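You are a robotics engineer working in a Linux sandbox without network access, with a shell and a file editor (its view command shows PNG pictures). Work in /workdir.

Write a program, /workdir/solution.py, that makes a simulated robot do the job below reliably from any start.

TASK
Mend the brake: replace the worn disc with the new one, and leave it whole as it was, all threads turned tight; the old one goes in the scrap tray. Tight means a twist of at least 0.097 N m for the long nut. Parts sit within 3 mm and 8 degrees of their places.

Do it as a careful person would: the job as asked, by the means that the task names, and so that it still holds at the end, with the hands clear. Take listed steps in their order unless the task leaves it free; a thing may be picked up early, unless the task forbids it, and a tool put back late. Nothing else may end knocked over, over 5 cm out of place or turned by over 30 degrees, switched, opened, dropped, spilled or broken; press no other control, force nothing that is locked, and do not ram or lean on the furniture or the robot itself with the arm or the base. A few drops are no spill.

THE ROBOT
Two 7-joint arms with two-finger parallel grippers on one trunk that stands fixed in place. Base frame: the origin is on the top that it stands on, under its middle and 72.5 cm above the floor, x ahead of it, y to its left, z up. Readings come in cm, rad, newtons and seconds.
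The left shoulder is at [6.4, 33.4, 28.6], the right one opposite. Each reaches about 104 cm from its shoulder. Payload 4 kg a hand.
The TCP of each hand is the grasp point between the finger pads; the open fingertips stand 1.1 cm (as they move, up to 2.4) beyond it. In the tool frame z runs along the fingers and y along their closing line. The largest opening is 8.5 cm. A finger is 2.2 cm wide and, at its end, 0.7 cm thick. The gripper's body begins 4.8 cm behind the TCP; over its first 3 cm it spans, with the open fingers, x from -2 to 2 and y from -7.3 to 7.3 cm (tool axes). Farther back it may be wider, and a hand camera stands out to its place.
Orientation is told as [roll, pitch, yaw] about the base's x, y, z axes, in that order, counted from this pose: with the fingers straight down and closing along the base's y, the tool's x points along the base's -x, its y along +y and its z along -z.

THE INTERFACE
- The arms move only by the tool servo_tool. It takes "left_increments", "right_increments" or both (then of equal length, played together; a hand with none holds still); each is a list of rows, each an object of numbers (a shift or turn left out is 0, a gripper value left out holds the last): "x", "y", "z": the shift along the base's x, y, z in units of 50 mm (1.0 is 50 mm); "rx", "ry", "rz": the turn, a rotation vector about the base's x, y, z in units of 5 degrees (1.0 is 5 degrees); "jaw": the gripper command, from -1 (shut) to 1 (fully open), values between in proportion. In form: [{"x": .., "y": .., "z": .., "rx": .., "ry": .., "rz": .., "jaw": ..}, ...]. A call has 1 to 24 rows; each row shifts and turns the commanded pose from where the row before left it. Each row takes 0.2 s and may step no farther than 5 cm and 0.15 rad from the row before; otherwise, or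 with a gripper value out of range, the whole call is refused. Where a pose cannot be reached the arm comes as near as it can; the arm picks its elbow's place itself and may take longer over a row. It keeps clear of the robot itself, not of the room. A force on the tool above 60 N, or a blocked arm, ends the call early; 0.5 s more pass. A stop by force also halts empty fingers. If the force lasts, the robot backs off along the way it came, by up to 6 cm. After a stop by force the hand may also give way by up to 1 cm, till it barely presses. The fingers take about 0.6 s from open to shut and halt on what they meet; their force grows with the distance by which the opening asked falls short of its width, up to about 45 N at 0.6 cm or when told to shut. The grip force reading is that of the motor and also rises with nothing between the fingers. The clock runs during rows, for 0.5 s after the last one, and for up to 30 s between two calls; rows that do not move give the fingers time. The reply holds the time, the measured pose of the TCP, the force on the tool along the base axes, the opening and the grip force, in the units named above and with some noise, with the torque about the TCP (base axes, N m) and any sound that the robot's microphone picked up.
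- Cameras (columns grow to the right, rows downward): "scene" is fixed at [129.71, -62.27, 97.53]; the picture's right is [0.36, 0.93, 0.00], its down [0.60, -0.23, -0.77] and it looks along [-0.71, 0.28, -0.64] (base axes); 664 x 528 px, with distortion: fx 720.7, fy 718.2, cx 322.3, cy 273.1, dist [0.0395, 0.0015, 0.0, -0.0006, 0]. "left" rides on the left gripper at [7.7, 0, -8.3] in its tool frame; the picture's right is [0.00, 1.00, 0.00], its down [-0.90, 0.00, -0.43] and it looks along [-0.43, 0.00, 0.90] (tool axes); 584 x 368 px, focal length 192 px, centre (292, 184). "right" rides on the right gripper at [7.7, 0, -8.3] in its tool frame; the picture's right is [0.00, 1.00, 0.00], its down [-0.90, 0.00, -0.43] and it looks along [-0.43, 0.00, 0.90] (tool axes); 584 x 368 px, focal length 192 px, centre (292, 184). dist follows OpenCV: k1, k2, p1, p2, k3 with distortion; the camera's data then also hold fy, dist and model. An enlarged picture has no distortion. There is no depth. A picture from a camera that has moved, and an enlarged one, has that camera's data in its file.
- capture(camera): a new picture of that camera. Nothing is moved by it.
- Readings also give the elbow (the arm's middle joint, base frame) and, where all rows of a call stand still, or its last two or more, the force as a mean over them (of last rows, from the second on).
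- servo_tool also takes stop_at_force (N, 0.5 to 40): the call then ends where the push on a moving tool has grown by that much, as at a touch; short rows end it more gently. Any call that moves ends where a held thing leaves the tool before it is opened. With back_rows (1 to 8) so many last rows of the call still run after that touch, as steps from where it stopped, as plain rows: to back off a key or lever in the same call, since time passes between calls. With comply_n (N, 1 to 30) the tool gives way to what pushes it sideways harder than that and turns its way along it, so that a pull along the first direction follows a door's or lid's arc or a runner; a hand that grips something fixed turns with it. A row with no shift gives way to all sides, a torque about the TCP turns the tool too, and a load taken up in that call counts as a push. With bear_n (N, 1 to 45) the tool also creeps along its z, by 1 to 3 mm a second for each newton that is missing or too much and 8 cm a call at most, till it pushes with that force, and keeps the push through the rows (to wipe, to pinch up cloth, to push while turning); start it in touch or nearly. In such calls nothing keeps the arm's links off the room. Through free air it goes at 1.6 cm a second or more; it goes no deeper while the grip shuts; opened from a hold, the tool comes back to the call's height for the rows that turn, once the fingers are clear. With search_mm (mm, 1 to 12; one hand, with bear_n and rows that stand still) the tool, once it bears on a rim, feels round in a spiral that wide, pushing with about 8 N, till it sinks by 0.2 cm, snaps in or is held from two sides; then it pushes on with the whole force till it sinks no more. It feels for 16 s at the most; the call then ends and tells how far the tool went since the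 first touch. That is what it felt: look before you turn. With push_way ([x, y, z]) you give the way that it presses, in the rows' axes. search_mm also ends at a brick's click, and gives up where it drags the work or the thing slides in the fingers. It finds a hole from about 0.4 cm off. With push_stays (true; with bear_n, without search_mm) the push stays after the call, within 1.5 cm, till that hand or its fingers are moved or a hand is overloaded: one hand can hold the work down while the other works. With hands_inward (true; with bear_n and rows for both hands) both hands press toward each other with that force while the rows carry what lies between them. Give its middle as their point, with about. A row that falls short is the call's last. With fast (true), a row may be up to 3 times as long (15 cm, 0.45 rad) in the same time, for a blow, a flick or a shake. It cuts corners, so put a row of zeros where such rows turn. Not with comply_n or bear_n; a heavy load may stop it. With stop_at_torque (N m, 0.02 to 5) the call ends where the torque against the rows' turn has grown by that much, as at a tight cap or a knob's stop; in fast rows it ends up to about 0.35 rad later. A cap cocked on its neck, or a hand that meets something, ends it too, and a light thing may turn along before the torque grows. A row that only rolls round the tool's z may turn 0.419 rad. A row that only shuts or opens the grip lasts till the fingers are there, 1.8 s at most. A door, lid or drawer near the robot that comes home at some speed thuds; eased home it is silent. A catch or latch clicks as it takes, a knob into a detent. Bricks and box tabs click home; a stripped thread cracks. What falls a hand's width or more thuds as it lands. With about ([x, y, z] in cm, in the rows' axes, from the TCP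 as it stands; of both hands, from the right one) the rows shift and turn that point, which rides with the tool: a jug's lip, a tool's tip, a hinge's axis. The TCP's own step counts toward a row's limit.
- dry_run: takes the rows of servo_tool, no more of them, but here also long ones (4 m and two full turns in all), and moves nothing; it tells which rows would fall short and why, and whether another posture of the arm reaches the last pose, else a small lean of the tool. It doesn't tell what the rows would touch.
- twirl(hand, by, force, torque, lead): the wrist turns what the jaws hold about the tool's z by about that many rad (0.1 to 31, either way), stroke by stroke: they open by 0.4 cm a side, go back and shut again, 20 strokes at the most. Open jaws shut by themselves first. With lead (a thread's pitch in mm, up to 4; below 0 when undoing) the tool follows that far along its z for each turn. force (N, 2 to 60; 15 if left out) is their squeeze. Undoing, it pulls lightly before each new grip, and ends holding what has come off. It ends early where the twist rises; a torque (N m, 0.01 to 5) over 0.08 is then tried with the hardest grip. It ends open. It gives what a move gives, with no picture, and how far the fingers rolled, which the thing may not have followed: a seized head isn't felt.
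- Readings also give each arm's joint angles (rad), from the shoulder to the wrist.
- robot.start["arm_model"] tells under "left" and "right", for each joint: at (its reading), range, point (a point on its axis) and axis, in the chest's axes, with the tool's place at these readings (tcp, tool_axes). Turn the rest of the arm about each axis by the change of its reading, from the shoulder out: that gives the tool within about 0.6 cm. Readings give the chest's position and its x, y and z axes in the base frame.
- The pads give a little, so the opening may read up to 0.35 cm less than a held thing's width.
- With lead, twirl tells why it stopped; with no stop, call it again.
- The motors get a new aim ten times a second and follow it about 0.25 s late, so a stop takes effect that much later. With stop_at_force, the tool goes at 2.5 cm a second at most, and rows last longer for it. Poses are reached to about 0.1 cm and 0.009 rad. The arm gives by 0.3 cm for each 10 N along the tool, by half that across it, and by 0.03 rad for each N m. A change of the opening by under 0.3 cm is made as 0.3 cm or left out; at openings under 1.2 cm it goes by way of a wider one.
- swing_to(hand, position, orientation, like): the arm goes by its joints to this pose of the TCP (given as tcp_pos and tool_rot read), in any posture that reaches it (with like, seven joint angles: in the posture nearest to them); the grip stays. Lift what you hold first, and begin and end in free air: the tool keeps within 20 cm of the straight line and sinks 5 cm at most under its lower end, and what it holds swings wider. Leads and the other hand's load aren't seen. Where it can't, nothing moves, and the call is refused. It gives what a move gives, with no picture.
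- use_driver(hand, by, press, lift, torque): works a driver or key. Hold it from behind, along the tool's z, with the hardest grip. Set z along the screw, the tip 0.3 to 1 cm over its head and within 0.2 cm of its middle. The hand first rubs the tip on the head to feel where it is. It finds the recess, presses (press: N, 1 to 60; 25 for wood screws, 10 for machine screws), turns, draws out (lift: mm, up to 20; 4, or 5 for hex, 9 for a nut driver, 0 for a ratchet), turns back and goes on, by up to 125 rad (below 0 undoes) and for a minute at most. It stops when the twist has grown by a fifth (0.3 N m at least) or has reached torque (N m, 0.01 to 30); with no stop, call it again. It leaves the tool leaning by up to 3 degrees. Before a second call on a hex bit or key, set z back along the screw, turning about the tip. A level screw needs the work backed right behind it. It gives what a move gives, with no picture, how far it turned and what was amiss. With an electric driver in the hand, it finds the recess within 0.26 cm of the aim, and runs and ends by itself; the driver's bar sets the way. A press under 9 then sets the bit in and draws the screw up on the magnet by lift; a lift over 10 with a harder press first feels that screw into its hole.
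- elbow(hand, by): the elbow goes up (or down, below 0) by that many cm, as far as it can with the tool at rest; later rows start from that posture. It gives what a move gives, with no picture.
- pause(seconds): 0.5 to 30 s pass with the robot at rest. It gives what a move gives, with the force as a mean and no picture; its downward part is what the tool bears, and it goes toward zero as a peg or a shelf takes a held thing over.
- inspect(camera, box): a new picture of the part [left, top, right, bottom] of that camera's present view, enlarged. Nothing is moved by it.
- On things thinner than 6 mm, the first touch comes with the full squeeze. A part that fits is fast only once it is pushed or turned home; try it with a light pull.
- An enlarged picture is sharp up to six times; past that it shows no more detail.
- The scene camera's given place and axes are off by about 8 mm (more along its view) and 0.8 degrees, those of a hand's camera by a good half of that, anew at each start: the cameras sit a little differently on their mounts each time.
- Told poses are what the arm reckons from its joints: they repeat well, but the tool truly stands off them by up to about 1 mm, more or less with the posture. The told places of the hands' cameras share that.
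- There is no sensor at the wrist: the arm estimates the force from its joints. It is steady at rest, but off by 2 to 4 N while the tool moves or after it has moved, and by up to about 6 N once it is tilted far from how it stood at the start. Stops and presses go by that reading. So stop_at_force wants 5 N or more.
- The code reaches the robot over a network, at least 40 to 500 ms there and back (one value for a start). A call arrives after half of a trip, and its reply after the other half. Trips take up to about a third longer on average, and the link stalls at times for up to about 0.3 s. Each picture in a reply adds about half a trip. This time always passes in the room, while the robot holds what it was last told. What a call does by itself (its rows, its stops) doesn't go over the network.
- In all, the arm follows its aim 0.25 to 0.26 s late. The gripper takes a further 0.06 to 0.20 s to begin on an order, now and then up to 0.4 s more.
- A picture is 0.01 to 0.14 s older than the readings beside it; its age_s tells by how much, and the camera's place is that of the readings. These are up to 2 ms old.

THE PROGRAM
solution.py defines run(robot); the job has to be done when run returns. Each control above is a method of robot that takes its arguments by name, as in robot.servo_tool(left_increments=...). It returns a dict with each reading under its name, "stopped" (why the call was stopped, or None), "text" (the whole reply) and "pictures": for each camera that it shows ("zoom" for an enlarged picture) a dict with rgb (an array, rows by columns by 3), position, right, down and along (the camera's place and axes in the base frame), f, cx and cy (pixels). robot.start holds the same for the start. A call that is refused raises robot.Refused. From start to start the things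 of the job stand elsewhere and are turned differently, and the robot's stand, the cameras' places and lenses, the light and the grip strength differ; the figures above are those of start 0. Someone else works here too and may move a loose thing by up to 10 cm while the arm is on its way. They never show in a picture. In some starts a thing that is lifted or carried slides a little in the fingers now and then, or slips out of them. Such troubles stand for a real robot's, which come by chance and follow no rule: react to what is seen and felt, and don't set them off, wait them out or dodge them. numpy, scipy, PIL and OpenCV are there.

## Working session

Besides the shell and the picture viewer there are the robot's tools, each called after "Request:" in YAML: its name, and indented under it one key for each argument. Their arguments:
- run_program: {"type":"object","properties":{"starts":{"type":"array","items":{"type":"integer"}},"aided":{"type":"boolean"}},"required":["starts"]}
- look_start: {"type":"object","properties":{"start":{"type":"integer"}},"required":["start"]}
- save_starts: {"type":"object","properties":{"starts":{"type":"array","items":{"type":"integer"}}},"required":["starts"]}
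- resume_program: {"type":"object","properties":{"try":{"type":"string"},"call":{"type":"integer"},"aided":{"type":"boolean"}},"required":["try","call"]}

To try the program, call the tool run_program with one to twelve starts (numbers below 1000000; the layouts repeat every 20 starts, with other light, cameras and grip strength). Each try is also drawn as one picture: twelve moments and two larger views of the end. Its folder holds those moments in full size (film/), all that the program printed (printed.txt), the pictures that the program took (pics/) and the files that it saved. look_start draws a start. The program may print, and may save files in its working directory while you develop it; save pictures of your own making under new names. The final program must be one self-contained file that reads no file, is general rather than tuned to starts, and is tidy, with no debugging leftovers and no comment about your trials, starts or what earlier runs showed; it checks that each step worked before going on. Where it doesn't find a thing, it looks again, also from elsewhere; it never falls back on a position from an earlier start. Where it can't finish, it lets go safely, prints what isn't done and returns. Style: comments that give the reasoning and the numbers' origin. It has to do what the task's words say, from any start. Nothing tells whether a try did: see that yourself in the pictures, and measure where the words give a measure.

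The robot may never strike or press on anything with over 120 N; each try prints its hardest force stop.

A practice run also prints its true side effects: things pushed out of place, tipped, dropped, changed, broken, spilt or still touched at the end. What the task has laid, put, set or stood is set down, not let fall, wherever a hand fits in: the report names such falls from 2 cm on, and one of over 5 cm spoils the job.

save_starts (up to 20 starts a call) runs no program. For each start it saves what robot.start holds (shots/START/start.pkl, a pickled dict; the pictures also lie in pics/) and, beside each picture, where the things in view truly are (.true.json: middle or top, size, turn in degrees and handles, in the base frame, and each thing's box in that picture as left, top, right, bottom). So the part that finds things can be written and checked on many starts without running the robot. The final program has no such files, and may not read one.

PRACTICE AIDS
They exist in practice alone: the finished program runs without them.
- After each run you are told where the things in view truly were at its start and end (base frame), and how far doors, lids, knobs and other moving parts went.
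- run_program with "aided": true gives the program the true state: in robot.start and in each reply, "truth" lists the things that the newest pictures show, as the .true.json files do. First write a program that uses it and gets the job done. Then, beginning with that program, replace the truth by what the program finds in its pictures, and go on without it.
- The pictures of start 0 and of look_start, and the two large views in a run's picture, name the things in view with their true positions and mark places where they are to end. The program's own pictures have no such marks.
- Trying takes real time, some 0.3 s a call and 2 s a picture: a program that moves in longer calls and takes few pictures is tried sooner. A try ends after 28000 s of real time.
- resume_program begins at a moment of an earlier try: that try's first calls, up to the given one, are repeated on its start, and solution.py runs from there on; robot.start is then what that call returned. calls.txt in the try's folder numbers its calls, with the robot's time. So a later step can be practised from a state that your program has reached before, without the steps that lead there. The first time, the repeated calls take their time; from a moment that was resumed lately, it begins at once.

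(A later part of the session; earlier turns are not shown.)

```bash
cd /workdir && cat src/c_vision.py
```

```text
# ---------------------------------------------------------------- seeing

class View:
    """One picture. mount is the camera's error (shift and turn in its own axes). hand and
    opening tell where the fingers stood, and screens lists shapes and their poses, so that
    edges behind these are left out."""

    def __init__(self, picture, mount=None, hand=None, opening=8.5):
        self.picture, self.rgb = picture, np.asarray(picture["rgb"])
        self.hand, self.opening, self.screens = hand, opening, []
        self.told = np.eye(4)
        self.told[:3] = np.c_[picture["right"], picture["down"], picture["along"],
                              picture["position"]]
        self.remount(np.zeros(6) if mount is None else mount)
        self.slopes = {}

    def remount(self, mount):
        self.frame = self.told @ nudge(mount)
        self.eye = place_of(self.frame)

    def project(self, points):
        """Pixel indices (column, row) of points; far outside for those behind the camera."""
        local = (np.asarray(points, float) - self.eye) @ self.frame[:3, :3]
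        plane = np.where(local[..., 2:] > 0.5,
                         local[..., :2] / np.maximum(local[..., 2:], 0.5), 9.0)
        picture = self.picture
        if "dist" in picture:
            # The tangential terms shift a point by under half a pixel and are left out.
            square = np.minimum((plane ** 2).sum(-1, keepdims=True), 1.0)
            plane = plane * (1 + picture["dist"][0] * square + picture["dist"][1] * square ** 2)
        return (plane * [picture["f"], picture.get("fy", picture["f"])]
                + [picture["cx"] - 0.5, picture["cy"] - 0.5])

    def ground(self, column, row, z):
        """The point at height z that a pixel shows (distortion left out)."""
        picture = self.picture
        ray = self.frame[:3, :3] @ [(column + 0.5 - picture["cx"]) / picture["f"],
                                    (row + 0.5 - picture["cy"]) / picture["f"], 1.0]
        return self.eye + ray * (z - self.eye[2]) / min(ray[2], -1e-3)

    def scale(self, point):
        """Pixels per cm at a point."""
        return self.picture["f"] / max(0.5, (point - self.eye) @ self.frame[:3, 2])

    def framed(self, pixels, margin=2):
        rows, columns = self.rgb.shape[:2]
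        return ((pixels >= margin) & (pixels <= [columns - 1 - margin, rows - 1 - margin])).all(-1)

    def sample(self, image, pixels):
        rows, columns = image.shape[:2]
        return image[np.clip(np.rint(pixels[..., 1]), 0, rows - 1).astype(int),
                     np.clip(np.rint(pixels[..., 0]), 0, columns - 1).astype(int)]

    def slope(self, blur):
        """Colour gradients along columns and rows, and their noise level. The square root
        of the brightness evens out edges in shade and in glare."""
        if blur not in self.slopes:
            image = cv2.GaussianBlur(np.sqrt(self.rgb.astype(np.float32)), (0, 0), blur)
            down, across = np.gradient(image, axis=(0, 1))
            noise = np.percentile(np.sqrt((across ** 2 + down ** 2).sum(2))[::3, ::3], 35)
            self.slopes[blur] = across, down, max(float(noise), 0.02 / blur)
        return self.slopes[blur]

    def behind_fingers(self, points):
        """Whether the line of sight to each point passes a finger or the gripper's body."""
        if self.hand is None:
            return np.zeros(np.shape(points)[:-1], bool)
        into_hand = np.linalg.inv(self.hand)
        local, eye = carried(into_hand, points), carried(into_hand, self.eye)
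        hidden = np.zeros(local.shape[:-1], bool)
        tip = finger_reach(self.opening)
        # The fingers are 2.2 cm wide; test where the ray crosses planes through them.
        for x in np.linspace(-1.2, 1.2, 5):
            share = (x - eye[0]) / np.maximum(local[..., 0] - eye[0], 1e-6)
            crossing = eye + share[..., None] * (local - eye)
            side, above_tip = abs(crossing[..., 1]) - self.opening / 2, crossing[..., 2] + tip
            finger = (above_tip > -0.1) & (side > -0.08) & (side < 1.2 + 0.6 * above_tip)
            body = (above_tip > 3.7) & (abs(crossing[..., 1]) < 7.5)
            hidden |= (share < 1) & (finger | body)
        return hidden

    def behind(self, points, shape, where):
        """Whether the line of sight to each point passes through a shape's body."""
        into_shape = np.linalg.inv(where)
        local = carried(into_shape, points)
        rays = carried(into_shape, self.eye) - local
        climb = np.where(abs(rays[..., 2:]) > 1e-6, rays[..., 2:], 1e-6)
        hidden = np.zeros(local.shape[:-1], bool)
        to_axis = -(local * rays)[..., :2].sum(-1) / ((rays[..., :2] ** 2).sum(-1) + 1e-9)
        for radius, bottom, top in shape.body:
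            # The body is shrunk a little, so that it doesn't hide its own edges.
            ends = ([bottom + 0.05, top - 0.05] - local[..., 2:]) / climb
            first, last = np.maximum(ends.min(-1), 0), np.minimum(ends.max(-1), 1)
            nearest = local + np.clip(to_axis, first, last)[..., None] * rays
            hidden |= (first < last) & (np.linalg.norm(nearest[..., :2], axis=-1) < radius - 0.05)
        return hidden

    def outline(self, shape, where):
        """A shape's edge points in the picture: pixels, normals, and which are in sight."""
        points = carried(where, shape.points)
        pixels = self.project(points)
        along = self.project(points + 0.01 * shape.tangents @ where[:3, :3].T) - pixels
        normals = along[:, ::-1] * [1, -1] / (np.linalg.norm(along, axis=1)[:, None] + 1e-9)
        in_sight = self.framed(pixels) & ~self.behind_fingers(points)
        for screen in [(shape, where)] + self.screens:
            in_sight &= ~self.behind(points, *screen)
        return pixels, normals, in_sight

    def snap(self, shape, where, reach):
        """Look for each edge point's edge up to reach (cm) to either side of it.
        Gives the pixels found, the normals, which were found and which are in sight."""
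        pixels, normals, in_sight = self.outline(shape, where)
        span = max(2.0, reach * self.scale(carried(where, shape.points.mean(0))))
        steps = np.linspace(-span, span, 41)
        probes = (pixels[:, None] + steps[:, None] * normals[:, None]).astype(np.float32)
        across, down, noise = self.slope(1.0)
        across, down = (cv2.remap(image, probes[..., 0], probes[..., 1], cv2.INTER_LINEAR)
                        for image in (across, down))
        strength = np.linalg.norm(across * normals[:, None, :1] + down * normals[:, None, 1:],
                                  axis=2)
        whole = np.sqrt((across ** 2 + down ** 2).sum(2))
        # An edge counts if it is a peak, well above the grain, and runs the expected way.
        peak = np.zeros(strength.shape, bool)
        peak[:, 1:-1] = (strength[:, 1:-1] >= strength[:, :-2]) & (strength[:, 1:-1] > strength[:, 2:])
        peak &= (strength > 2.5 * noise) & (strength > 0.87 * whole)
        best = (peak * np.sqrt(strength) * np.exp(-(steps / span) ** 2)).argmax(1)
        index = np.arange(len(pixels))
        return probes[index, best], normals, peak[index, best] & in_sight, in_sight

    def silhouette(self, shape, where, grown=0.0):
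        """Mask of the pixels that a shape's body covers, grown by some cm."""
        rims = [circle(radius + grown, z, 24)[:, :3] for radius, bottom, top in shape.body
                for z in (bottom - grown, top + grown)]
        pixels = np.rint(self.project(carried(where, np.vstack(rims)))).astype(np.int32)
        return cv2.fillConvexPoly(np.zeros(self.rgb.shape[:2], np.uint8), cv2.convexHull(pixels), 1) > 0

    def glare(self):
        """Mask of the pixels that are too bright to show a colour."""
        return self.rgb.max(2) > 245

    def tint(self, colour):
        """Mask of the red, green or yellow (brass, brake lining) pixels. Ratios are taken
        against the picture's greyer half, which cancels the camera's colour cast."""
        logs = np.log(cv2.GaussianBlur(self.rgb.astype(np.float32), (0, 0), 0.8) + 12)
        warm, cold = logs[..., 0] - logs[..., 1], logs[..., 2] - logs[..., 1]
        vivid = abs(warm) + abs(cold)
        grey = vivid <= np.median(vivid)
        warm, cold = warm - np.median(warm[grey]), cold - np.median(cold[grey])
        if colour == "red":
            return (warm > 0.35) & (cold > -0.4 * warm)
        if colour == "green":
            return (warm < -0.13) & (cold < -0.02)
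        return (cold < -0.25) & (warm > -0.08) & (warm < -1.1 * cold)


def search(view, shape, guess, span, turn=0.0, count=1, axes=None, swivel=False):
    """The likeliest poses of a shape within span (cm) of a guess, best first. Poses are
    scored by how well the picture's edges run along the shape's. The shifts lie in the level
    plane, or along the two given axes. The shape turns by up to turn about its own axis; with
    swivel it turns about the vertical instead, so that it leans in any direction."""
    axes = np.eye(3)[:2] if axes is None else axes
    scale = view.scale(carried(guess, shape.points.mean(0)))
    step = max(span / 32, 1.5 / scale, 0.12 if swivel and shape.radius > 1 else 0.03)
    across, down, noise = view.slope(round(max(0.8, 0.6 * step * scale), 1))
    xx, yy, xy = (across ** 2).sum(2), (down ** 2).sum(2), (across * down).sum(2)
    field = np.dstack([xx - yy, 2 * xy]) / (xx + yy + (4 * noise) ** 2)[..., None]
    field[[0, -1]], field[:, [0, -1]] = 0, 0
    offsets = np.arange(-round(span / step), round(span / step) + 1) * step
    shifts = offsets[:, None, None] * axes[0] + offsets[None, :, None] * axes[1]
    if swivel:
        middle, steps = shape.middle(guess), int(12 + 36 * np.sin(lean_of(guess)))
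        guesses = [pose(middle, 2 * np.pi * k / steps) @ shifted(guess, -middle) for k in range(steps)]
    else:
        turn = min(turn, shape.period / 2)
        steps = 1 + 2 * int(np.ceil(turn / max(step / shape.radius, 0.04)))
        guesses = [turned(guess, angle) for angle in np.linspace(-turn, turn, steps)]
    scores = []
    for where in guesses:
        _, normals, in_sight = view.outline(shape, where)
        if in_sight.sum() < 0.3 * len(in_sight) or span > shape.radius:
            in_sight = ~view.behind(carried(where, shape.points), shape, where)
        doubled = np.c_[normals[:, 0] ** 2 - normals[:, 1] ** 2, 2 * normals.prod(1)][in_sight]
        pixels = view.project(carried(where, shape.points[in_sight]) + shifts[:, :, None])
        scores.append((view.sample(field, pixels) * doubled).sum(-1).mean(-1))
    best_guess, score = np.argmax(scores, axis=0), np.max(scores, axis=0)
    window = 1 + 2 * max(1, int(0.3 * shape.radius / step))
    peaks = np.argwhere(score == ndimage.maximum_filter(score, window))
    peaks = sorted(map(tuple, peaks), key=lambda cell: -score[cell])[:count]
    return [shifted(guesses[best_guess[cell]], shifts[cell]) for cell in peaks]


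def solve(misses, start, sigma):
    """Robust Gauss-Newton on misses (pixels). sigma is each unknown's prior spread around
    zero; an unknown with a spread of 0 stays as it is."""
    values, free = np.array(start, float), np.flatnonzero(sigma)
    sigma = np.asarray(sigma, float)[free]
    for width in (4.0, 2.0, 1.0, 1.0):
        miss = misses(values)
        slopes = np.array([(misses(values + 1e-4 * np.eye(len(values))[k]) - miss) / 1e-4
                           for k in free])
        weighted = slopes / (1 + (miss / width) ** 2)
        values[free] -= np.linalg.solve(weighted @ slopes.T + np.diag(sigma ** -2.0),
                                        weighted @ miss + values[free] / sigma ** 2)
    return values


def edge_misses(view, shape, where, match):
    pixels, normals, found, _ = match
    return ((view.project(carried(where, shape.points)) - pixels) * normals).sum(1)[found]


def agreement(view, shape, where):
    """The share of a shape's visible edges that the picture shows within 0.04 cm or 1 px."""
    match = view.snap(shape, where, 0.08)
    near = max(1.0, 0.04 * view.scale(carried(where, shape.points.mean(0))))
    hits = (abs(edge_misses(view, shape, where, match)) < near).sum()
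    return hits / max(match[3].sum(), 0.4 * len(shape.points))


# Agreements: true sightings mostly reach 0.7 to 1, chance ones stay under 0.5.
SEEN, SURE = 0.55, 0.7
# The spreads of a fit's shifts and turns.
LEVEL = (1, 1, 0, 0, 0, 0.3)            # a part at a known height: it shifts and turns
UPRIGHT = (1, 1, 1, 0, 0, 0.3)          # its height is unknown too
ANYHOW = (1, 1, 1, 0.2, 0.2, 0.3)       # it may also lean


def fit(views, shape, guess, sigma, reach=0.15, anchor=None):
    """Refine a pose on the edges in one or more views; gives it and its agreement. sigma
    is the spread of the shifts and turns in the anchor's frame, by default a level one."""
    anchor = pose(carried(guess, shape.points.mean(0))) if anchor is None else anchor
    shows_turn = shape.period > 0 or abs(anchor[:3, 2] @ guess[:3, 2]) < 0.9
    sigma = np.array(sigma, float) * [1, 1, 1, 1, 1, shows_turn]
    back = np.linalg.inv(anchor) @ guess
    six = np.zeros(6)
    for share in (1.0, 0.7, 0.5, 0.35):
        matches = [view.snap(shape, anchor @ nudge(six) @ back, max(0.04, reach * share))
                   for view in views]
        six = solve(lambda values: np.concatenate(
            [edge_misses(view, shape, anchor @ nudge(values) @ back, match)
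             for view, match in zip(views, matches)]), six, sigma)
    where = anchor @ nudge(six) @ back
    return where, float(np.mean([agreement(view, shape, where) for view in views]))


def likeliest(results):
    """Of (pose, agreement) pairs, the one that agrees best."""
    return max(results, key=lambda result: result[1], default=(None, 0.0))


def locate(view, shape, guess, span, turn=np.pi, sigma=LEVEL, count=3, heights=(0.0,), swivel=False):
    """Search and refine, starting from each of the heights (cm) over the guess. Gives the
    best pose and its agreement."""
    starts = [start for height in heights
              for start in search(view, shape, shifted(guess, UP * height), span, turn, count,
                                  swivel=swivel)]
    return likeliest(fit([view], shape, start, sigma, max(0.1, span / 20)) for start in starts)


def on_sightline(view, point, z):
    """The point at height z that a view shows in the same place as a given point."""
    return view.eye + (point - view.eye) * (z - view.eye[2]) / min(point[2] - view.eye[2], -1e-3)


def locate_resting(view, part, point, span, floor=0.0):
    """Fits of a part that rests in each of its lies on a level floor, near a line of sight."""
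    def attempt(lie):
        rest = shifted(part.shape.resting(lie.lean), UP * floor)
        foot = on_sightline(view, point, part.shape.middle(rest)[2]) * [1, 1, 0]
        return locate(view, lie.shape, shifted(rest, foot), span, count=2, swivel=lie.lean == QUARTER)

    return map(attempt, part.lies)


def locate_askew(view, part, point, span, floor):
    """Fits of a part that leans on something, its lowest point about at a floor."""
    def attempt(lean):
        shape, rest = part.lie_at(lean).shape, shifted(part.shape.resting(lean), UP * floor)
        foot = on_sightline(view, point, shape.middle(rest)[2]) * [1, 1, 0]
        start, = search(view, shape, shifted(rest, foot), span, swivel=True)
        start, _ = fit([view], shape, start, ANYHOW, 0.4)
        return locate(view, shape, start, 0.2, sigma=ANYHOW, count=1)

    return map(attempt, (0.2, 0.5, 1.0, np.pi - 1.0, np.pi - 0.35))


# Spreads in the hand's frame: between flat pads a part can slide and pitch, and roll a little.
SAGGED = (0.02, 0.02, 0.5, 0.003, 0.003, 0.003)
PITCHED = (0.5, 0.03, 0.5, 0.005, 0.2, 0.02)
SLID = (0.5, 0.1, 0.5, 0.1, 0.2, 0.02)


def locate_held(view, shape, expected):
    """The pose of a part in the fingers. It is the expected one unless it has clearly slid."""
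    pads = view.hand @ pose(UP * -1.7)
    into_pads = np.linalg.inv(pads) @ expected

    def slide(where):
        return place_of(where @ np.linalg.inv(into_pads) - pads)

    start, = search(view, shape, expected, 1.6, axes=np.array([pads[:3, 1], UP]))
    sagged = fit([view], shape, start, SAGGED, 0.08)
    results = [sagged, fit([view], shape, sagged[0], PITCHED, 0.08, anchor=pads)]
    if sagged[1] < 0.8:
        for pitch in np.radians(np.arange(-60, 61, 6)):
            start, = search(view, shape, pads @ pose((0, 0, 0), 0, pitch) @ into_pads, 1.5,
                            axes=pads[:3, [0, 2]].T)
            results.append(fit([view], shape, start, SLID, min(0.3, 0.2 * shape.radius), anchor=pads))
    # One view tells a shift along the line of sight poorly, and a face looks much the same
    # when it tilts the other way. Weight only pulls a part down and swings it about the pads,
    # so the plainest account gets a lead, and a level shift or a wide swing counts against one.
    where, score = max(results, key=lambda result: (
        result[1] + 0.1 * (result is sagged) - 0.3 * apart(expected, result[0])[1]
        - 0.5 * max(flat(slide(result[0])) - 0.1, 0)))
    # What is smaller than this is the camera's error.
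    still = np.linalg.norm(slide(where)) < 0.25 and apart(expected, where)[1] < (0.09 if shape.radius < 1 else 0.04)
    return expected if still or score < SEEN else where


def triangulate(views, points):
    """The point nearest to the lines along which the views see their points."""
    rays = [(point - view.eye) / np.linalg.norm(point - view.eye) for view, point in zip(views, points)]
    across = [np.eye(3) - np.outer(ray, ray) for ray in rays]
    return np.linalg.solve(sum(across), sum(plane @ view.eye for plane, view in zip(across, views)))


def colour_spots(view, part, others=()):
    """Where patches of a thing's colour and of about its size lie, taken as on the bench.
    What other parts of that colour cover is left out."""
    mask = view.tint(part.colour)
    for other in others:
        if other.colour == part.colour:
            mask &= ~view.silhouette(other.shape, other.pose, 0.25)
    mask = cv2.morphologyEx(mask.astype(np.uint8), cv2.MORPH_CLOSE, np.ones((3, 3)))
    spots = []
    for contour in cv2.findContours(mask, cv2.RETR_EXTERNAL, cv2.CHAIN_APPROX_SIMPLE)[0]:
        rim = np.array([view.ground(*pixel, part.shape.height / 2)[:2] for pixel in contour[:, 0]])
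        middle, radius = cv2.minEnclosingCircle(rim.astype(np.float32))
        if 0.5 * part.shape.radius - 0.15 < radius < 1.6 * part.shape.radius + 1.5:
            spots.append(np.array([*middle, part.shape.height / 2]))
    return spots


def spot(thing, views):
    """The pose of a coloured thing that stands on the bench in one of the views, or None."""
    results = []
    for view in views:
        for point in colour_spots(view, thing):
            where, _ = locate(view, thing.shape, pose(point * [1, 1, 0]),
                              0.8 + 0.2 * thing.shape.radius, count=2)
            if thing.shape is TRAY:     # it may be cut off in one view, and then fits two ways
                where, _ = fit(views, TRAY, where, LEVEL, 0.3)
            results.append((where, agreement(view, thing.shape, where)))
    where, score = likeliest(results)
    return where if score > SEEN else None


def hood_candidates(views):
    """Places where a green cylinder of the motor's size would explain the pictures, best
    first. Pictures of the motor on the leaflet and green lockers fit one view at most."""
    xs, ys = np.meshgrid(np.arange(0.0, 95), np.arange(-70.0, 71), indexing="ij")
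    feet = np.dstack([xs, ys, 0 * xs])
    body = np.array([heading(k * SIXTH) * 5.0 + UP * z for k in range(6) for z in (11, 15.5)])
    total = np.zeros(xs.shape)
    for view in views:
        green = cv2.blur(view.tint("green").astype(np.float32), (3, 3))

        def share(points):
            pixels = view.project(points)
            return (view.sample(green, pixels) * view.framed(pixels)).mean(-1)

        away = (feet - view.eye) * [1, 1, 0]
        away /= np.linalg.norm(away, axis=2, keepdims=True) + 1e-6
        aside = np.cross(away, UP)
        around = [share(np.stack([feet + way * r + UP * 16.5 for r in (8.5, 10)], axis=2))
                  for way in (aside, -aside, away)]
        total += np.maximum(share(feet[:, :, None] + body) - 0.5 * np.sum(around, axis=0), 0)
    total = ndimage.gaussian_filter(total, 1.0)
    peaks = np.argwhere((total == ndimage.maximum_filter(total, 13)) & (total > 0.25))
    return [feet[cell] for cell in sorted(map(tuple, peaks), key=lambda cell: -total[cell])]


def calibrate(views, sightings):
    """The camera's mounting error and the hood's true place, from the hood as each view
    alone shows it. Turning the wrist between the views tells the two apart."""
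    matches = [view.snap(HOOD, where, 0.06) for view, where in zip(views, sightings)]
    middle = np.mean([place_of(where) for where in sightings], axis=0) * [1, 1, 0]

    def hood(values):
        return pose(middle + [*values[6:], HOOD_SEAT])

    def misses(values):
        for view in views:
            view.remount(values[:6])
        return np.concatenate([edge_misses(view, HOOD, hood(values), match)
                               for view, match in zip(views, matches)])

    # Spreads from the robot's data: some 0.5 cm (more along the view) and 0.5 degrees.
    # They are scaled down fivefold since neighbouring edge points do not err independently.
    sigma = np.array([0.5, 0.5, 1.0, 0.009, 0.009, 0.009, 5, 5]) / 5
    values = np.zeros(8)
    for reach in (0.12, 0.07, 0.05):
        values = solve(misses, solve(lambda v: misses(v) / 5, values, sigma * 5), sigma)
        misses(values)
        matches = [view.snap(HOOD, hood(values), reach) for view in views]
    return values[:6], hood(values), min(agreement(view, HOOD, hood(values)) for view in views)
```

```bash
cd /workdir && cat src/d_arm.py; ls runs | tail -30; cat off.sh; cat dev/brief.sh; cat dev/chaos_big.py dev/chaos_nut.py
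```

```text
# ---------------------------------------------------------------- the arms

UPPER_ARM, FOREARM, WRIST_TO_TCP = 42.08, 31.44, 30.95      # from the robot's arm_model
# The hand camera in the hand's frame (see pose): columns are right, down, along, place.
CAMERA = np.array([[0, 0.902, 0.431, -7.7], [1, 0, 0, 0], [0, 0.431, -0.902, 8.3], [0, 0, 0, 1]])
HIGH = 38.0             # TCP height for overviews and swings: 10 cm over the leaflet
TOUCH = 6.0             # N; the force reading drifts by up to 4 N in motion
OUT_OF_REACH = "out of reach"


def jaw_row(opening):
    return {"jaw": float(np.clip(2 * opening / MAX_OPENING - 1, -1, 1))}


def step_row(start, end):
    """The servo row from one pose to the next, in its units of 5 cm and 5 degrees."""
    turn = Rotation.from_matrix(end[:3, :3] @ start[:3, :3].T).as_rotvec(degrees=True)
    values = np.r_[end[:3, 3] - start[:3, 3], turn] / 5
    return dict(zip(("x", "y", "z", "rx", "ry", "rz"), map(float, values)))


class Arm:
    """One arm. aim is the pose it was last told, from which the next rows count."""

    def __init__(self, robot, side):
        self.robot, self.side = robot, side
        model = robot.start["arm_model"][side]
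        # The shoulder lies on the first joint's axis, at the second joint's height.
        self.shoulder = (np.array([*model["point"][0][:2], model["point"][1][2]])
                         + robot.start["chest position"])
        self.sign = np.sign(model["axis"][0][2])        # the arms' odd joints are mirrored
        self.mount = np.zeros(6)
        # The held part, the lie that it was taken from, the grip, and its pose in the hand's frame.
        self.holding = self.lie = self.grip = self.grasp = None
        self.picture_size = robot.start["pictures"][side]["rgb"].shape[1::-1]
        self.focal = robot.start["pictures"][side]["f"]
        self.reply = robot.start
        self.aim = self.pose

    def read(self, name):
        return self.reply[f"{self.side}_{name}"]

    @property
    def pose(self):
        return pose(self.read("tcp_pos"), *self.read("tool_rot")[::-1])

    @property
    def z(self):
        return self.read("tcp_pos")[2]

    # Postures

    def bearing(self, point):
        return float(np.arctan2(point[1] - self.shoulder[1], point[0] - self.shoulder[0]))

    def easy_yaw(self, point):
        """The hand's yaw over a point at which the last joint is in the middle of its range."""
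        return self.bearing(point) + np.pi

    def postures(self, hands):
        """Joint angles for a hand pose, or a stack of them, with the elbow straight up; and
        whether each pose is in reach with 0.1 rad or more left to every joint's stop."""
        out = place_of(hands) + WRIST_TO_TCP * hands[..., :3, 2] - self.shoulder
        bend = np.arccos(np.clip(((out ** 2).sum(-1) - UPPER_ARM ** 2 - FOREARM ** 2)
                                 / (2 * UPPER_ARM * FOREARM), -1, 1))
        swing = np.arctan2(out[..., 1], out[..., 0])
        lift = (np.arctan2(np.hypot(out[..., 0], out[..., 1]), out[..., 2])
                - np.arctan2(FOREARM * np.sin(bend), UPPER_ARM + FOREARM * np.cos(bend)))
        forearm = Rotation.from_euler("ZY", np.stack([swing, lift + bend], -1).reshape(-1, 2))
        # With all joints at 0 the hand points straight up, its frame rolled by half a turn.
        rest = (forearm.inv().as_matrix().reshape(*swing.shape, 3, 3) @ hands[..., :3, :3]
                * [1, -1, -1])
        twist = np.arctan2(rest[..., 1, 2], rest[..., 0, 2])
        nod = np.arccos(np.clip(rest[..., 2, 2], -1, 1))
        spin = np.arctan2(rest[..., 2, 1], -rest[..., 2, 0])
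        # A hand that points away from the shoulder gets there by nodding backwards.
        back = abs(twist) > 2.0
        twist, nod, spin = wrap(twist + np.pi * back), np.where(back, -nod, nod), wrap(spin + np.pi * back)
        # The arm is also kept off the stretched elbow, where it moves badly.
        in_reach = (bend > 0.45) & (bend < 2.4) & (abs(swing) < 2.2) & (abs(nod) < 1.92) & (abs(spin) < 2.95)
        return np.stack([swing * self.sign, lift, 0 * lift, bend, -twist * self.sign, nod,
                         -spin * self.sign], -1), in_reach

    # Moving

    def call(self, control, **arguments):
        try:
            self.reply = getattr(self.robot, control)(**arguments)
        except self.robot.Refused as refusal:
            self.aim = self.pose
            raise Trouble(f"the robot refused a move: {refusal}") from refusal
        # The pads give, so the opening may read up to 0.35 cm under a held part's width.
        if self.holding and ("left the tool" in (self.reply["stopped"] or "")
                             or self.read("opening") < 0.8 * self.grip.width - 0.35):
            part = self.release()
            part.lose()
            raise Trouble(f"the {part.name} slipped out of the fingers")
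        return self.reply

    def release(self):
        """Note that the held part is on its own from here on."""
        part, self.holding = self.holding, None
        part.pose, self.aim = self.pose @ self.grasp, self.pose
        return part

    def play(self, rows, **options):
        """Run rows, 24 to a call. Gives why they ended early, or None."""
        for first in range(0, len(rows), 24):
            reply = self.call("servo_tool", **{f"{self.side}_increments": rows[first:first + 24]},
                              **options)
            if reply["stopped"] or OUT_OF_REACH in reply["text"]:
                self.aim = self.pose
                return reply["stopped"] or OUT_OF_REACH
        return None

    def path(self, goal, step):
        """Poses on the way to a goal. Distance and bearing from the shoulder change evenly,
        and so does the last joint's angle: the way then never crosses the unreachable zone
        at the shoulder or that joint's end stop. It starts and ends gently."""
        def coordinates(hand, spin_near):
            place = place_of(hand)
            roll, pitch, yaw = Rotation.from_matrix(hand[:3, :3]).as_euler("xyz")
            spin = spin_near + wrap(yaw - self.easy_yaw(place) - spin_near)
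            return np.array([flat(place - self.shoulder), self.bearing(place), place[2],
                             spin, pitch, roll])

        def hand_at(values):
            place = self.shoulder * [1, 1, 0] + heading(values[1]) * values[0] + UP * values[2]
            return pose(place, values[3] + values[1] + np.pi, values[4], values[5])

        # Twirling may leave the hand more than half a turn from its easy yaw.
        start = coordinates(self.aim, self.read("joint angles")[6] * self.sign)
        end = coordinates(goal, 0.0 if apart(self.aim, goal)[1] > 0.1 else start[3])
        change = abs(end - start)
        length = np.linalg.norm([change[0], change[1] * max(start[0], end[0]), change[2]])
        turn = np.linalg.norm([change[1] + change[3], change[4], change[5]])
        count = int(np.ceil(max(length / step, turn / 0.135, 0.1)))     # 0.15 rad a row at most
        speeds = np.r_[0.4, np.ones(count), 0.4] if count > 2 else np.ones(count)
        return [hand_at(start + share * (end - start))
                for share in np.cumsum(speeds) / speeds.sum()]

    def trace(self, poses, opening=None, **options):
        rows = [step_row(start, end) for start, end in zip([self.aim] + poses, poses)]
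        if opening is not None:
            rows[0].update(jaw_row(opening))
        self.aim = poses[-1]
        return self.play(rows, **options)

    def go(self, goal, step=3.0, opening=None, exact=False):
        """Move through free air, and check that the hand got there."""
        for attempt in range(3):
            why = self.trace(self.path(goal, step), opening)
            distance, angle = apart(goal, self.pose)
            # Poses are reached to 0.1 cm and 0.009 rad; more is an offset left in the aim.
            if distance < (0.1 if exact else 0.2) and angle < (0.01 if exact else 0.02):
                return
            self.aim = self.pose
            if np.linalg.norm(self.read("ft_force")) > 2 * TOUCH:
                raise Trouble(f"the {self.side} hand is held up")
        if distance > 0.3 or angle > 0.03:
            raise Trouble(f"the {self.side} hand stopped {distance:.1f} cm short: {why}")

    def rise(self, z, step=3.0):
        """Go straight up to a height, or as far as the arm reaches."""
        if self.aim[2, 3] < z:
            self.trace(self.path(at_height(self.aim, z), step))

    def swing(self, goal):
        """Go to a pose high in free air by the joints, ending with the elbow straight up.
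        Servo rows keep whatever posture the arm has, which may run into a joint's stop."""
        joints, in_reach = self.postures(goal)
        if not in_reach:
            return False
        try:
            self.call("swing_to", hand=self.side, position=place_of(goal).tolist(),
                      orientation=Rotation.from_matrix(goal[:3, :3]).as_euler("xyz").tolist(),
                      like=joints.tolist())
        except Trouble:
            return False
        self.aim = self.pose
        return apart(goal, self.pose)[0] < 1.0

    def stand_by(self, bearing):
        """Wait high up at a bearing from the shoulder, with the elbow over the hand."""
        goal = pose(self.shoulder * [1, 1, 0] + heading(bearing) * 40 + UP * (HIGH + 8), bearing + np.pi)
        self.rise(HIGH)
        if not self.swing(goal):
            self.go(goal)

    def jaw(self, opening):
        self.play([jaw_row(opening)])
        return self.read("opening")

    def lower(self, goal, force=TOUCH, step=0.25):
        """Go on toward a goal until something is touched; tells whether it was. A stop
        counts only if a second try gets no farther, since the force reading drifts."""
        for attempt in range(5):
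            before = place_of(self.pose)
            if not self.trace(self.path(goal, step), stop_at_force=force):
                return False
            if attempt and np.linalg.norm(place_of(self.pose) - before) < 0.12:
                break
        return True

    def press(self, rows, **options):
        """Run rows while the tool bears down."""
        self.play(rows, push_way=[0, 0, -1], **options)
        self.aim = self.pose

    # Looking

    def look(self, point=None, half=None):
        """The hand camera's whole view, or the part that shows half (cm) around a point."""
        if point is None:
            picture = self.robot.capture(camera=self.side)["pictures"][self.side]
        else:
            local = carried(np.linalg.inv(self.pose @ CAMERA @ nudge(self.mount)), point)
            size, depth = np.array(self.picture_size), max(local[2], 1.0)
            # Enlarging by more than six times adds no detail.
            halves = size / 2 * np.clip(2 * self.focal * half / depth / size[1], 1 / 6, 1)
            middle = np.clip(size / 2 + self.focal * local[:2] / depth, halves, size - halves)
            box = np.rint(np.r_[middle - halves, middle + halves]).astype(int).tolist()
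            picture = self.robot.inspect(camera=self.side, box=box)["pictures"]["zoom"]
        return View(picture, self.mount, self.pose, self.read("opening"))


035_start2008
035_start2011
035_start2015
035_start2017
036_start2000
036_start2005
036_start2008
036_start2017
036_start309
036_start310
036_start312
036_start313
036_start314
036_start316
036_start318
036_start319
037_start2000
038_start2000
039_start320
039_start321
039_start323
039_start326
039_start327
039_start328
039_start331
039_start332
039_start334
039_start335
039_start337
039_start339
#!/bin/bash
# usage: off.sh < script : runs a script after the program's modules and the offline helpers
cd /workdir; cat src/*.py dev/off.py - > /tmp/off_$$.py; python3 /tmp/off_$$.py "$@"; rm /tmp/off_$$.py
#!/bin/bash
# brief.sh run [from to]: the log without servo lines
grep -n -v "^  #\|^     locate\|best_goal\|^   look [0-9]* look $\|withdraw()" runs/$1/log.txt | awk -F: -v a=${2:-0} -v b=${3:-99999} '$1>=a && $1<=b' | cut -c1-${W:-210}
CHAOS.update(p=0.4, most=3, only=('hood', 'disc', 'magnet'))
CHAOS.update(p=0.5, most=3, only=["nut"])
```

```bash
cd /workdir && cat runs/039_start328/printed.txt; W=200 dev/brief.sh 039_start328 | grep -n "STEP 6" ; W=200 dev/brief.sh 039_start328 | sed -n '/STEP 5/,$p' | head -120
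```

```text
Trying again: the magnet slipped out of the fingers.
Trying again: the worn disc doesn't reach the tray's floor.
Trying again: the worn disc slipped out of the fingers.
Trying again: the worn disc doesn't reach the tray's floor.
Trying again: the magnet is not where it was.
Trying again: the worn disc slipped out of the fingers.
Trying again: the worn disc doesn't reach the tray's floor.
Trying again: the worn disc doesn't reach the tray's floor.
Trying again: the worn disc doesn't reach the tray's floor.
Trying again: the worn disc doesn't reach the tray's floor.
Trying again: the worn disc doesn't reach the tray's floor.
Trying again: the worn disc doesn't reach the tray's floor.
Stopped: the worn disc doesn't reach the tray's floor. Not done: put the worn disc in the scrap tray; fit the new disc; fit the magnet; fit the long nut 1; fit the long nut 2; fit the long nut 3; fit the hood
113:333:STEP 6 put the worn disc in the scrap tray
150:STEP 5 take off the magnet
151: best_hold(magnet) -> ([44.99,-18.08,11.35]@[-0.0,0.0,0.0],.,[0.0,0.0,4.97]@[-165.0,0.0,0.0]) 
158: pick(magnet) -> True 
160:   look 24 check_grasp [('magnet', (45.0, -17.0, 17.9), 0.0, 0)]
161: check_grasp magnet 0.91/0.94 fit [-0.07,-0.06,-5.08]@[165.6,-0.6,0.3] was [-0.06,-0.0,-5.02]@[165.0,0.0,0.1] 
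163:CHAOS magnet [50.49,-17.0,18.01]@[-2.3,0.0,0.1]
165: TROUBLE in set_down the magnet slipped out of the fingers
166: TROUBLE in park the magnet slipped out of the fingers
167: TROUBLE in take_off the magnet slipped out of the fingers
168:STATE recover 100
172:   look 25 look [('magnet', (77.8, -16.6, 2.4), 19.0, 0), ('tray', (77.0, -16.7, 1.8), 26.0, 0)]
174: identify(magnet) -> False [ 45.  -18.1  14. ] None mounted False
176: identify(magnet) -> False [ 40.7 -20.    2. ] None mounted False
178: identify(magnet) -> False [ 34.7 -12.5   2. ] None mounted False
182: identify(magnet) -> False [ 50.4 -20.    2. ] None mounted False
184: identify(magnet) -> False [ 45.  -18.1  14. ] None mounted False
186: identify(magnet) -> False [ 43.7 -20.8   2. ] None mounted False
202: take_bearings(magnet) -> None None
203: identify(magnet) -> False [ 39.9 -14.8   1.9] None mounted False
207: identify(magnet) -> False [ 50.4 -21.5   2. ] None mounted False
209: identify(magnet) -> False [ 45.  -18.1  14. ] None mounted False
211: identify(magnet) -> False [ 41.4 -16.3   2. ] None mounted False
213: identify(magnet) -> False [ 26.4 -29.    2. ] None mounted False
218: identify(magnet) -> False [ 45.  -18.1  14. ] None mounted False
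221: identify(magnet) -> False [ 41.4 -14.8   2. ] None mounted False
224: identify(magnet) -> False [ 32.4 -19.3   2. ] None mounted False
226: identify(magnet) -> False [ 27.9 -14.8   2. ] None mounted False
230: identify(magnet) -> False [ 48.9 -15.5   2. ] None mounted False
232: identify(magnet) -> False [ 45.  -18.1  14. ] None mounted False
234: identify(magnet) -> False [ 39.9 -22.3   2. ] None mounted False
236: identify(magnet) -> False [ 26.4 -26.8   2. ] None mounted False
240: identify(magnet) -> False [ 49.7 -19.3   2. ] None mounted False
242: identify(magnet) -> False [ 45.  -18.1  14. ] None mounted False
244: identify(magnet) -> False [ 39.9 -14.8   2. ] None mounted False
246: identify(magnet) -> False [ 72.2 -14.    2. ] None mounted False
252: identify(magnet) -> False [ 45.  -18.1  14. ] None mounted False
254: identify(magnet) -> False [ 45.2 -23.    2. ] None mounted False
256: identify(magnet) -> False [ 42.2 -11.8   2. ] None mounted False
258: identify(magnet) -> False [42.2 -8.8  2. ] None mounted False
262: identify(magnet) -> False [ 45.  -18.1  14. ] None mounted False
264: identify(magnet) -> False [ 39.2 -17.    2. ] None mounted False
266: identify(magnet) -> False [ 33.9 -11.8   2. ] None mounted False
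268: identify(magnet) -> False [ 26.4 -14.8   2. ] None mounted False
270: identify(magnet) -> False [ 26.4 -28.3   2. ] None mounted False
274: identify(magnet) -> False [ 47.4 -13.3   1.9] None mounted False
276: identify(magnet) -> False [ 45.  -18.1  14. ] None mounted False
295: take_bearings(magnet) -> None None
296: identify(magnet) -> False [36.9 -8.8  2. ] None mounted False
314: take_bearings(magnet) -> None None
315: identify(magnet) -> False [26.4 -2.   1.9] None mounted False
316: TROUBLE in hunt the magnet is not to be seen
321: identify(long nut 2) -> True [ 57.2 -27.2   1. ] [57.04,-27.13,0.0]@[-29.6,0.0,0.0] mounted False
322: hunt(long nut 2) -> None [57.04,-27.13,0.0]@[-29.6,0.0,0.0]
329: identify(long nut 3) -> True [ 60.  -15.1   1. ] [60.01,-15.11,0.0]@[0.5,0.0,0.0] mounted False
330: hunt(long nut 3) -> None [60.01,-15.11,0.0]@[0.5,0.0,0.0]
331: recover() -> None 
332: take_off(magnet) -> None 
333:STEP 6 put the worn disc in the scrap tray
334:STATE step 196
336:   look 85 uncover 
338: best_hold(worn disc) -> ([44.99,-18.09,10.5]@[0.7,0.0,0.0],.,[0.0,0.0,3.29]@[-150.0,0.0,0.0]) 
345: pick(worn disc) -> True 
347:   look 87 check_grasp [('disc', (45.0, -18.0, 17.1), 0.0, 0)]
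348: check_grasp worn disc 0.96/0.97 fit [0.01,-0.06,-3.37]@[150.1,0.7,-0.8] was [-0.02,-0.0,-3.34]@[150.1,-0.1,-0.1] 
351:   look 88 check_grasp [('disc', (71.7, -16.3, 9.5), -3.0, 0)]
352: check_grasp worn disc 0.97/0.98 fit [0.01,-0.01,-3.35]@[149.9,0.6,-0.5] was [-0.02,0.0,-3.34]@[150.1,-0.1,-0.1] 
357:   look 90 check_grasp [('disc', (73.7, -18.3, 9.6), -19.0, 0)]
358: check_grasp worn disc 0.95/0.97 fit [0.03,-0.03,-3.3]@[149.8,1.0,-0.8] was [-0.02,0.0,-3.34]@[150.1,-0.1,-0.1] 
359:   look 91 look [('disc', (73.7, -18.3, 9.5), -19.0, 0)]
363:   look 92 check_grasp [('disc', (73.6, -18.3, 9.5), -49.0, 2)]
364: check_grasp worn disc 0.98/0.98 fit [-0.01,0.01,-3.36]@[150.1,-0.0,-0.2] was [-0.02,0.0,-3.34]@[150.1,-0.1,-0.1] 
369:   look 94 check_grasp [('disc', (74.9, -17.7, 9.4), -49.0, 2)]
370: check_grasp worn disc 0.95/0.97 fit [0.04,0.03,-3.36]@[149.5,0.6,-0.7] was [-0.02,-0.0,-3.34]@[150.1,-0.1,-0.1] 
374:   look 96 check_grasp [('disc', (75.0, -17.7, 7.0), -49.0, 2)]
375: check_grasp worn disc 0.98/0.98 fit [0.0,0.01,-3.3]@[150.1,0.0,-0.1] was [-0.02,-0.0,-3.34]@[150.1,-0.1,-0.1] 
380: set_down() -> False 
381: TROUBLE in scrap the worn disc doesn't reach the tray's floor
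382:STATE recover 223
384:   look 97 check_grasp [('disc', (75.0, -17.7, 8.0), -49.0, 3)]
385: check_grasp worn disc 0.85/0.99 fit [0.02,0.01,-3.38]@[150.0,-1.9,1.1] was [-0.03,-0.04,-4.84]@[150.1,-0.1,-0.1] CHANGED [0.02,0.01,-3.38]@[150.0,-1.9,1.1]
388:   look 98 check_grasp [('disc', (49.0, -33.1, 5.5), -60.0, 1)]
389: check_grasp worn disc 0.96/0.96 fit [0.0,0.03,-3.43]@[150.0,-1.8,1.0] was [0.02,0.01,-3.38]@[150.0,-1.9,1.1] 
395: set_down() -> True 
396:   look 99 look [('disc', (49.0, -33.2, 1.1), -60.0, 0)]
398: park() -> True 
404: identify(magnet) -> False [ 45.  -18.1  14. ] None mounted False
406: identify(magnet) -> False [ 42.2 -19.3   2. ] None mounted False
408: identify(magnet) -> False [ 34.7 -12.5   2. ] None mounted False
412: identify(magnet) -> False [ 44.4 -20.    2. ] None mounted False
414: identify(magnet) -> False [ 40.7 -14.8   2. ] None mounted False
416: identify(magnet) -> False [ 48.9 -31.3   2. ] None mounted False
420: identify(magnet) -> False [ 50.4 -21.5   2. ] None mounted False
422: identify(magnet) -> False [ 42.9 -17.    1.9] None mounted False
428: identify(magnet) -> False [ 48.9 -22.3   2. ] None mounted False
430: identify(magnet) -> False [ 45.  -18.1  14. ] None mounted False
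432: identify(magnet) -> False [ 48.9 -33.5   2. ] None mounted False
434: identify(magnet) -> False [ 27.9 -14.8   2. ] None mounted False
438: identify(magnet) -> False [ 48.9 -15.5   2. ] None mounted False
440: identify(magnet) -> False [ 45.  -18.1  14. ] None mounted False
442: identify(magnet) -> False [ 42.2 -21.5   2. ] None mounted False
444: identify(magnet) -> False [ 26.4 -27.5   2. ] None mounted False
462: take_bearings(magnet) -> None None
463: identify(magnet) -> False [ 45.  -18.1  14. ] None mounted False
465: identify(magnet) -> False [ 38.4 -15.5   2. ] None mounted False
482: take_bearings(magnet) -> None None
483: identify(magnet) -> False [ 48.2 -32.    1.9] None mounted False
485: identify(magnet) -> False [ 72.2 -14.    2. ] None mounted False
505: take_bearings(magnet) -> None None
506: identify(magnet) -> False [ 50.4 -22.3   2. ] None mounted False
508: identify(magnet) -> False [ 45.  -18.1  14. ] None mounted False
510: identify(magnet) -> False [ 48.9 -34.3   2. ] None mounted False
512: identify(magnet) -> False [36.2 -0.5  2. ] None mounted False
516: identify(magnet) -> False [ 48.9 -14.    2. ] None mounted False
518: identify(magnet) -> False [ 45.  -18.1  14. ] None mounted False
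520: identify(magnet) -> False [ 39.9 -17.8   1.9] None mounted False
522: identify(magnet) -> False [ 26.4 -14.8   2. ] None mounted False
524: identify(magnet) -> False [ 26.4 -28.3   2. ] None mounted False
545: take_bearings(magnet) -> None None
546: identify(magnet) -> False [ 45.9 -15.5   1.9] None mounted False
549: identify(magnet) -> False [ 48.2 -32.8   1.9] None mounted False
```

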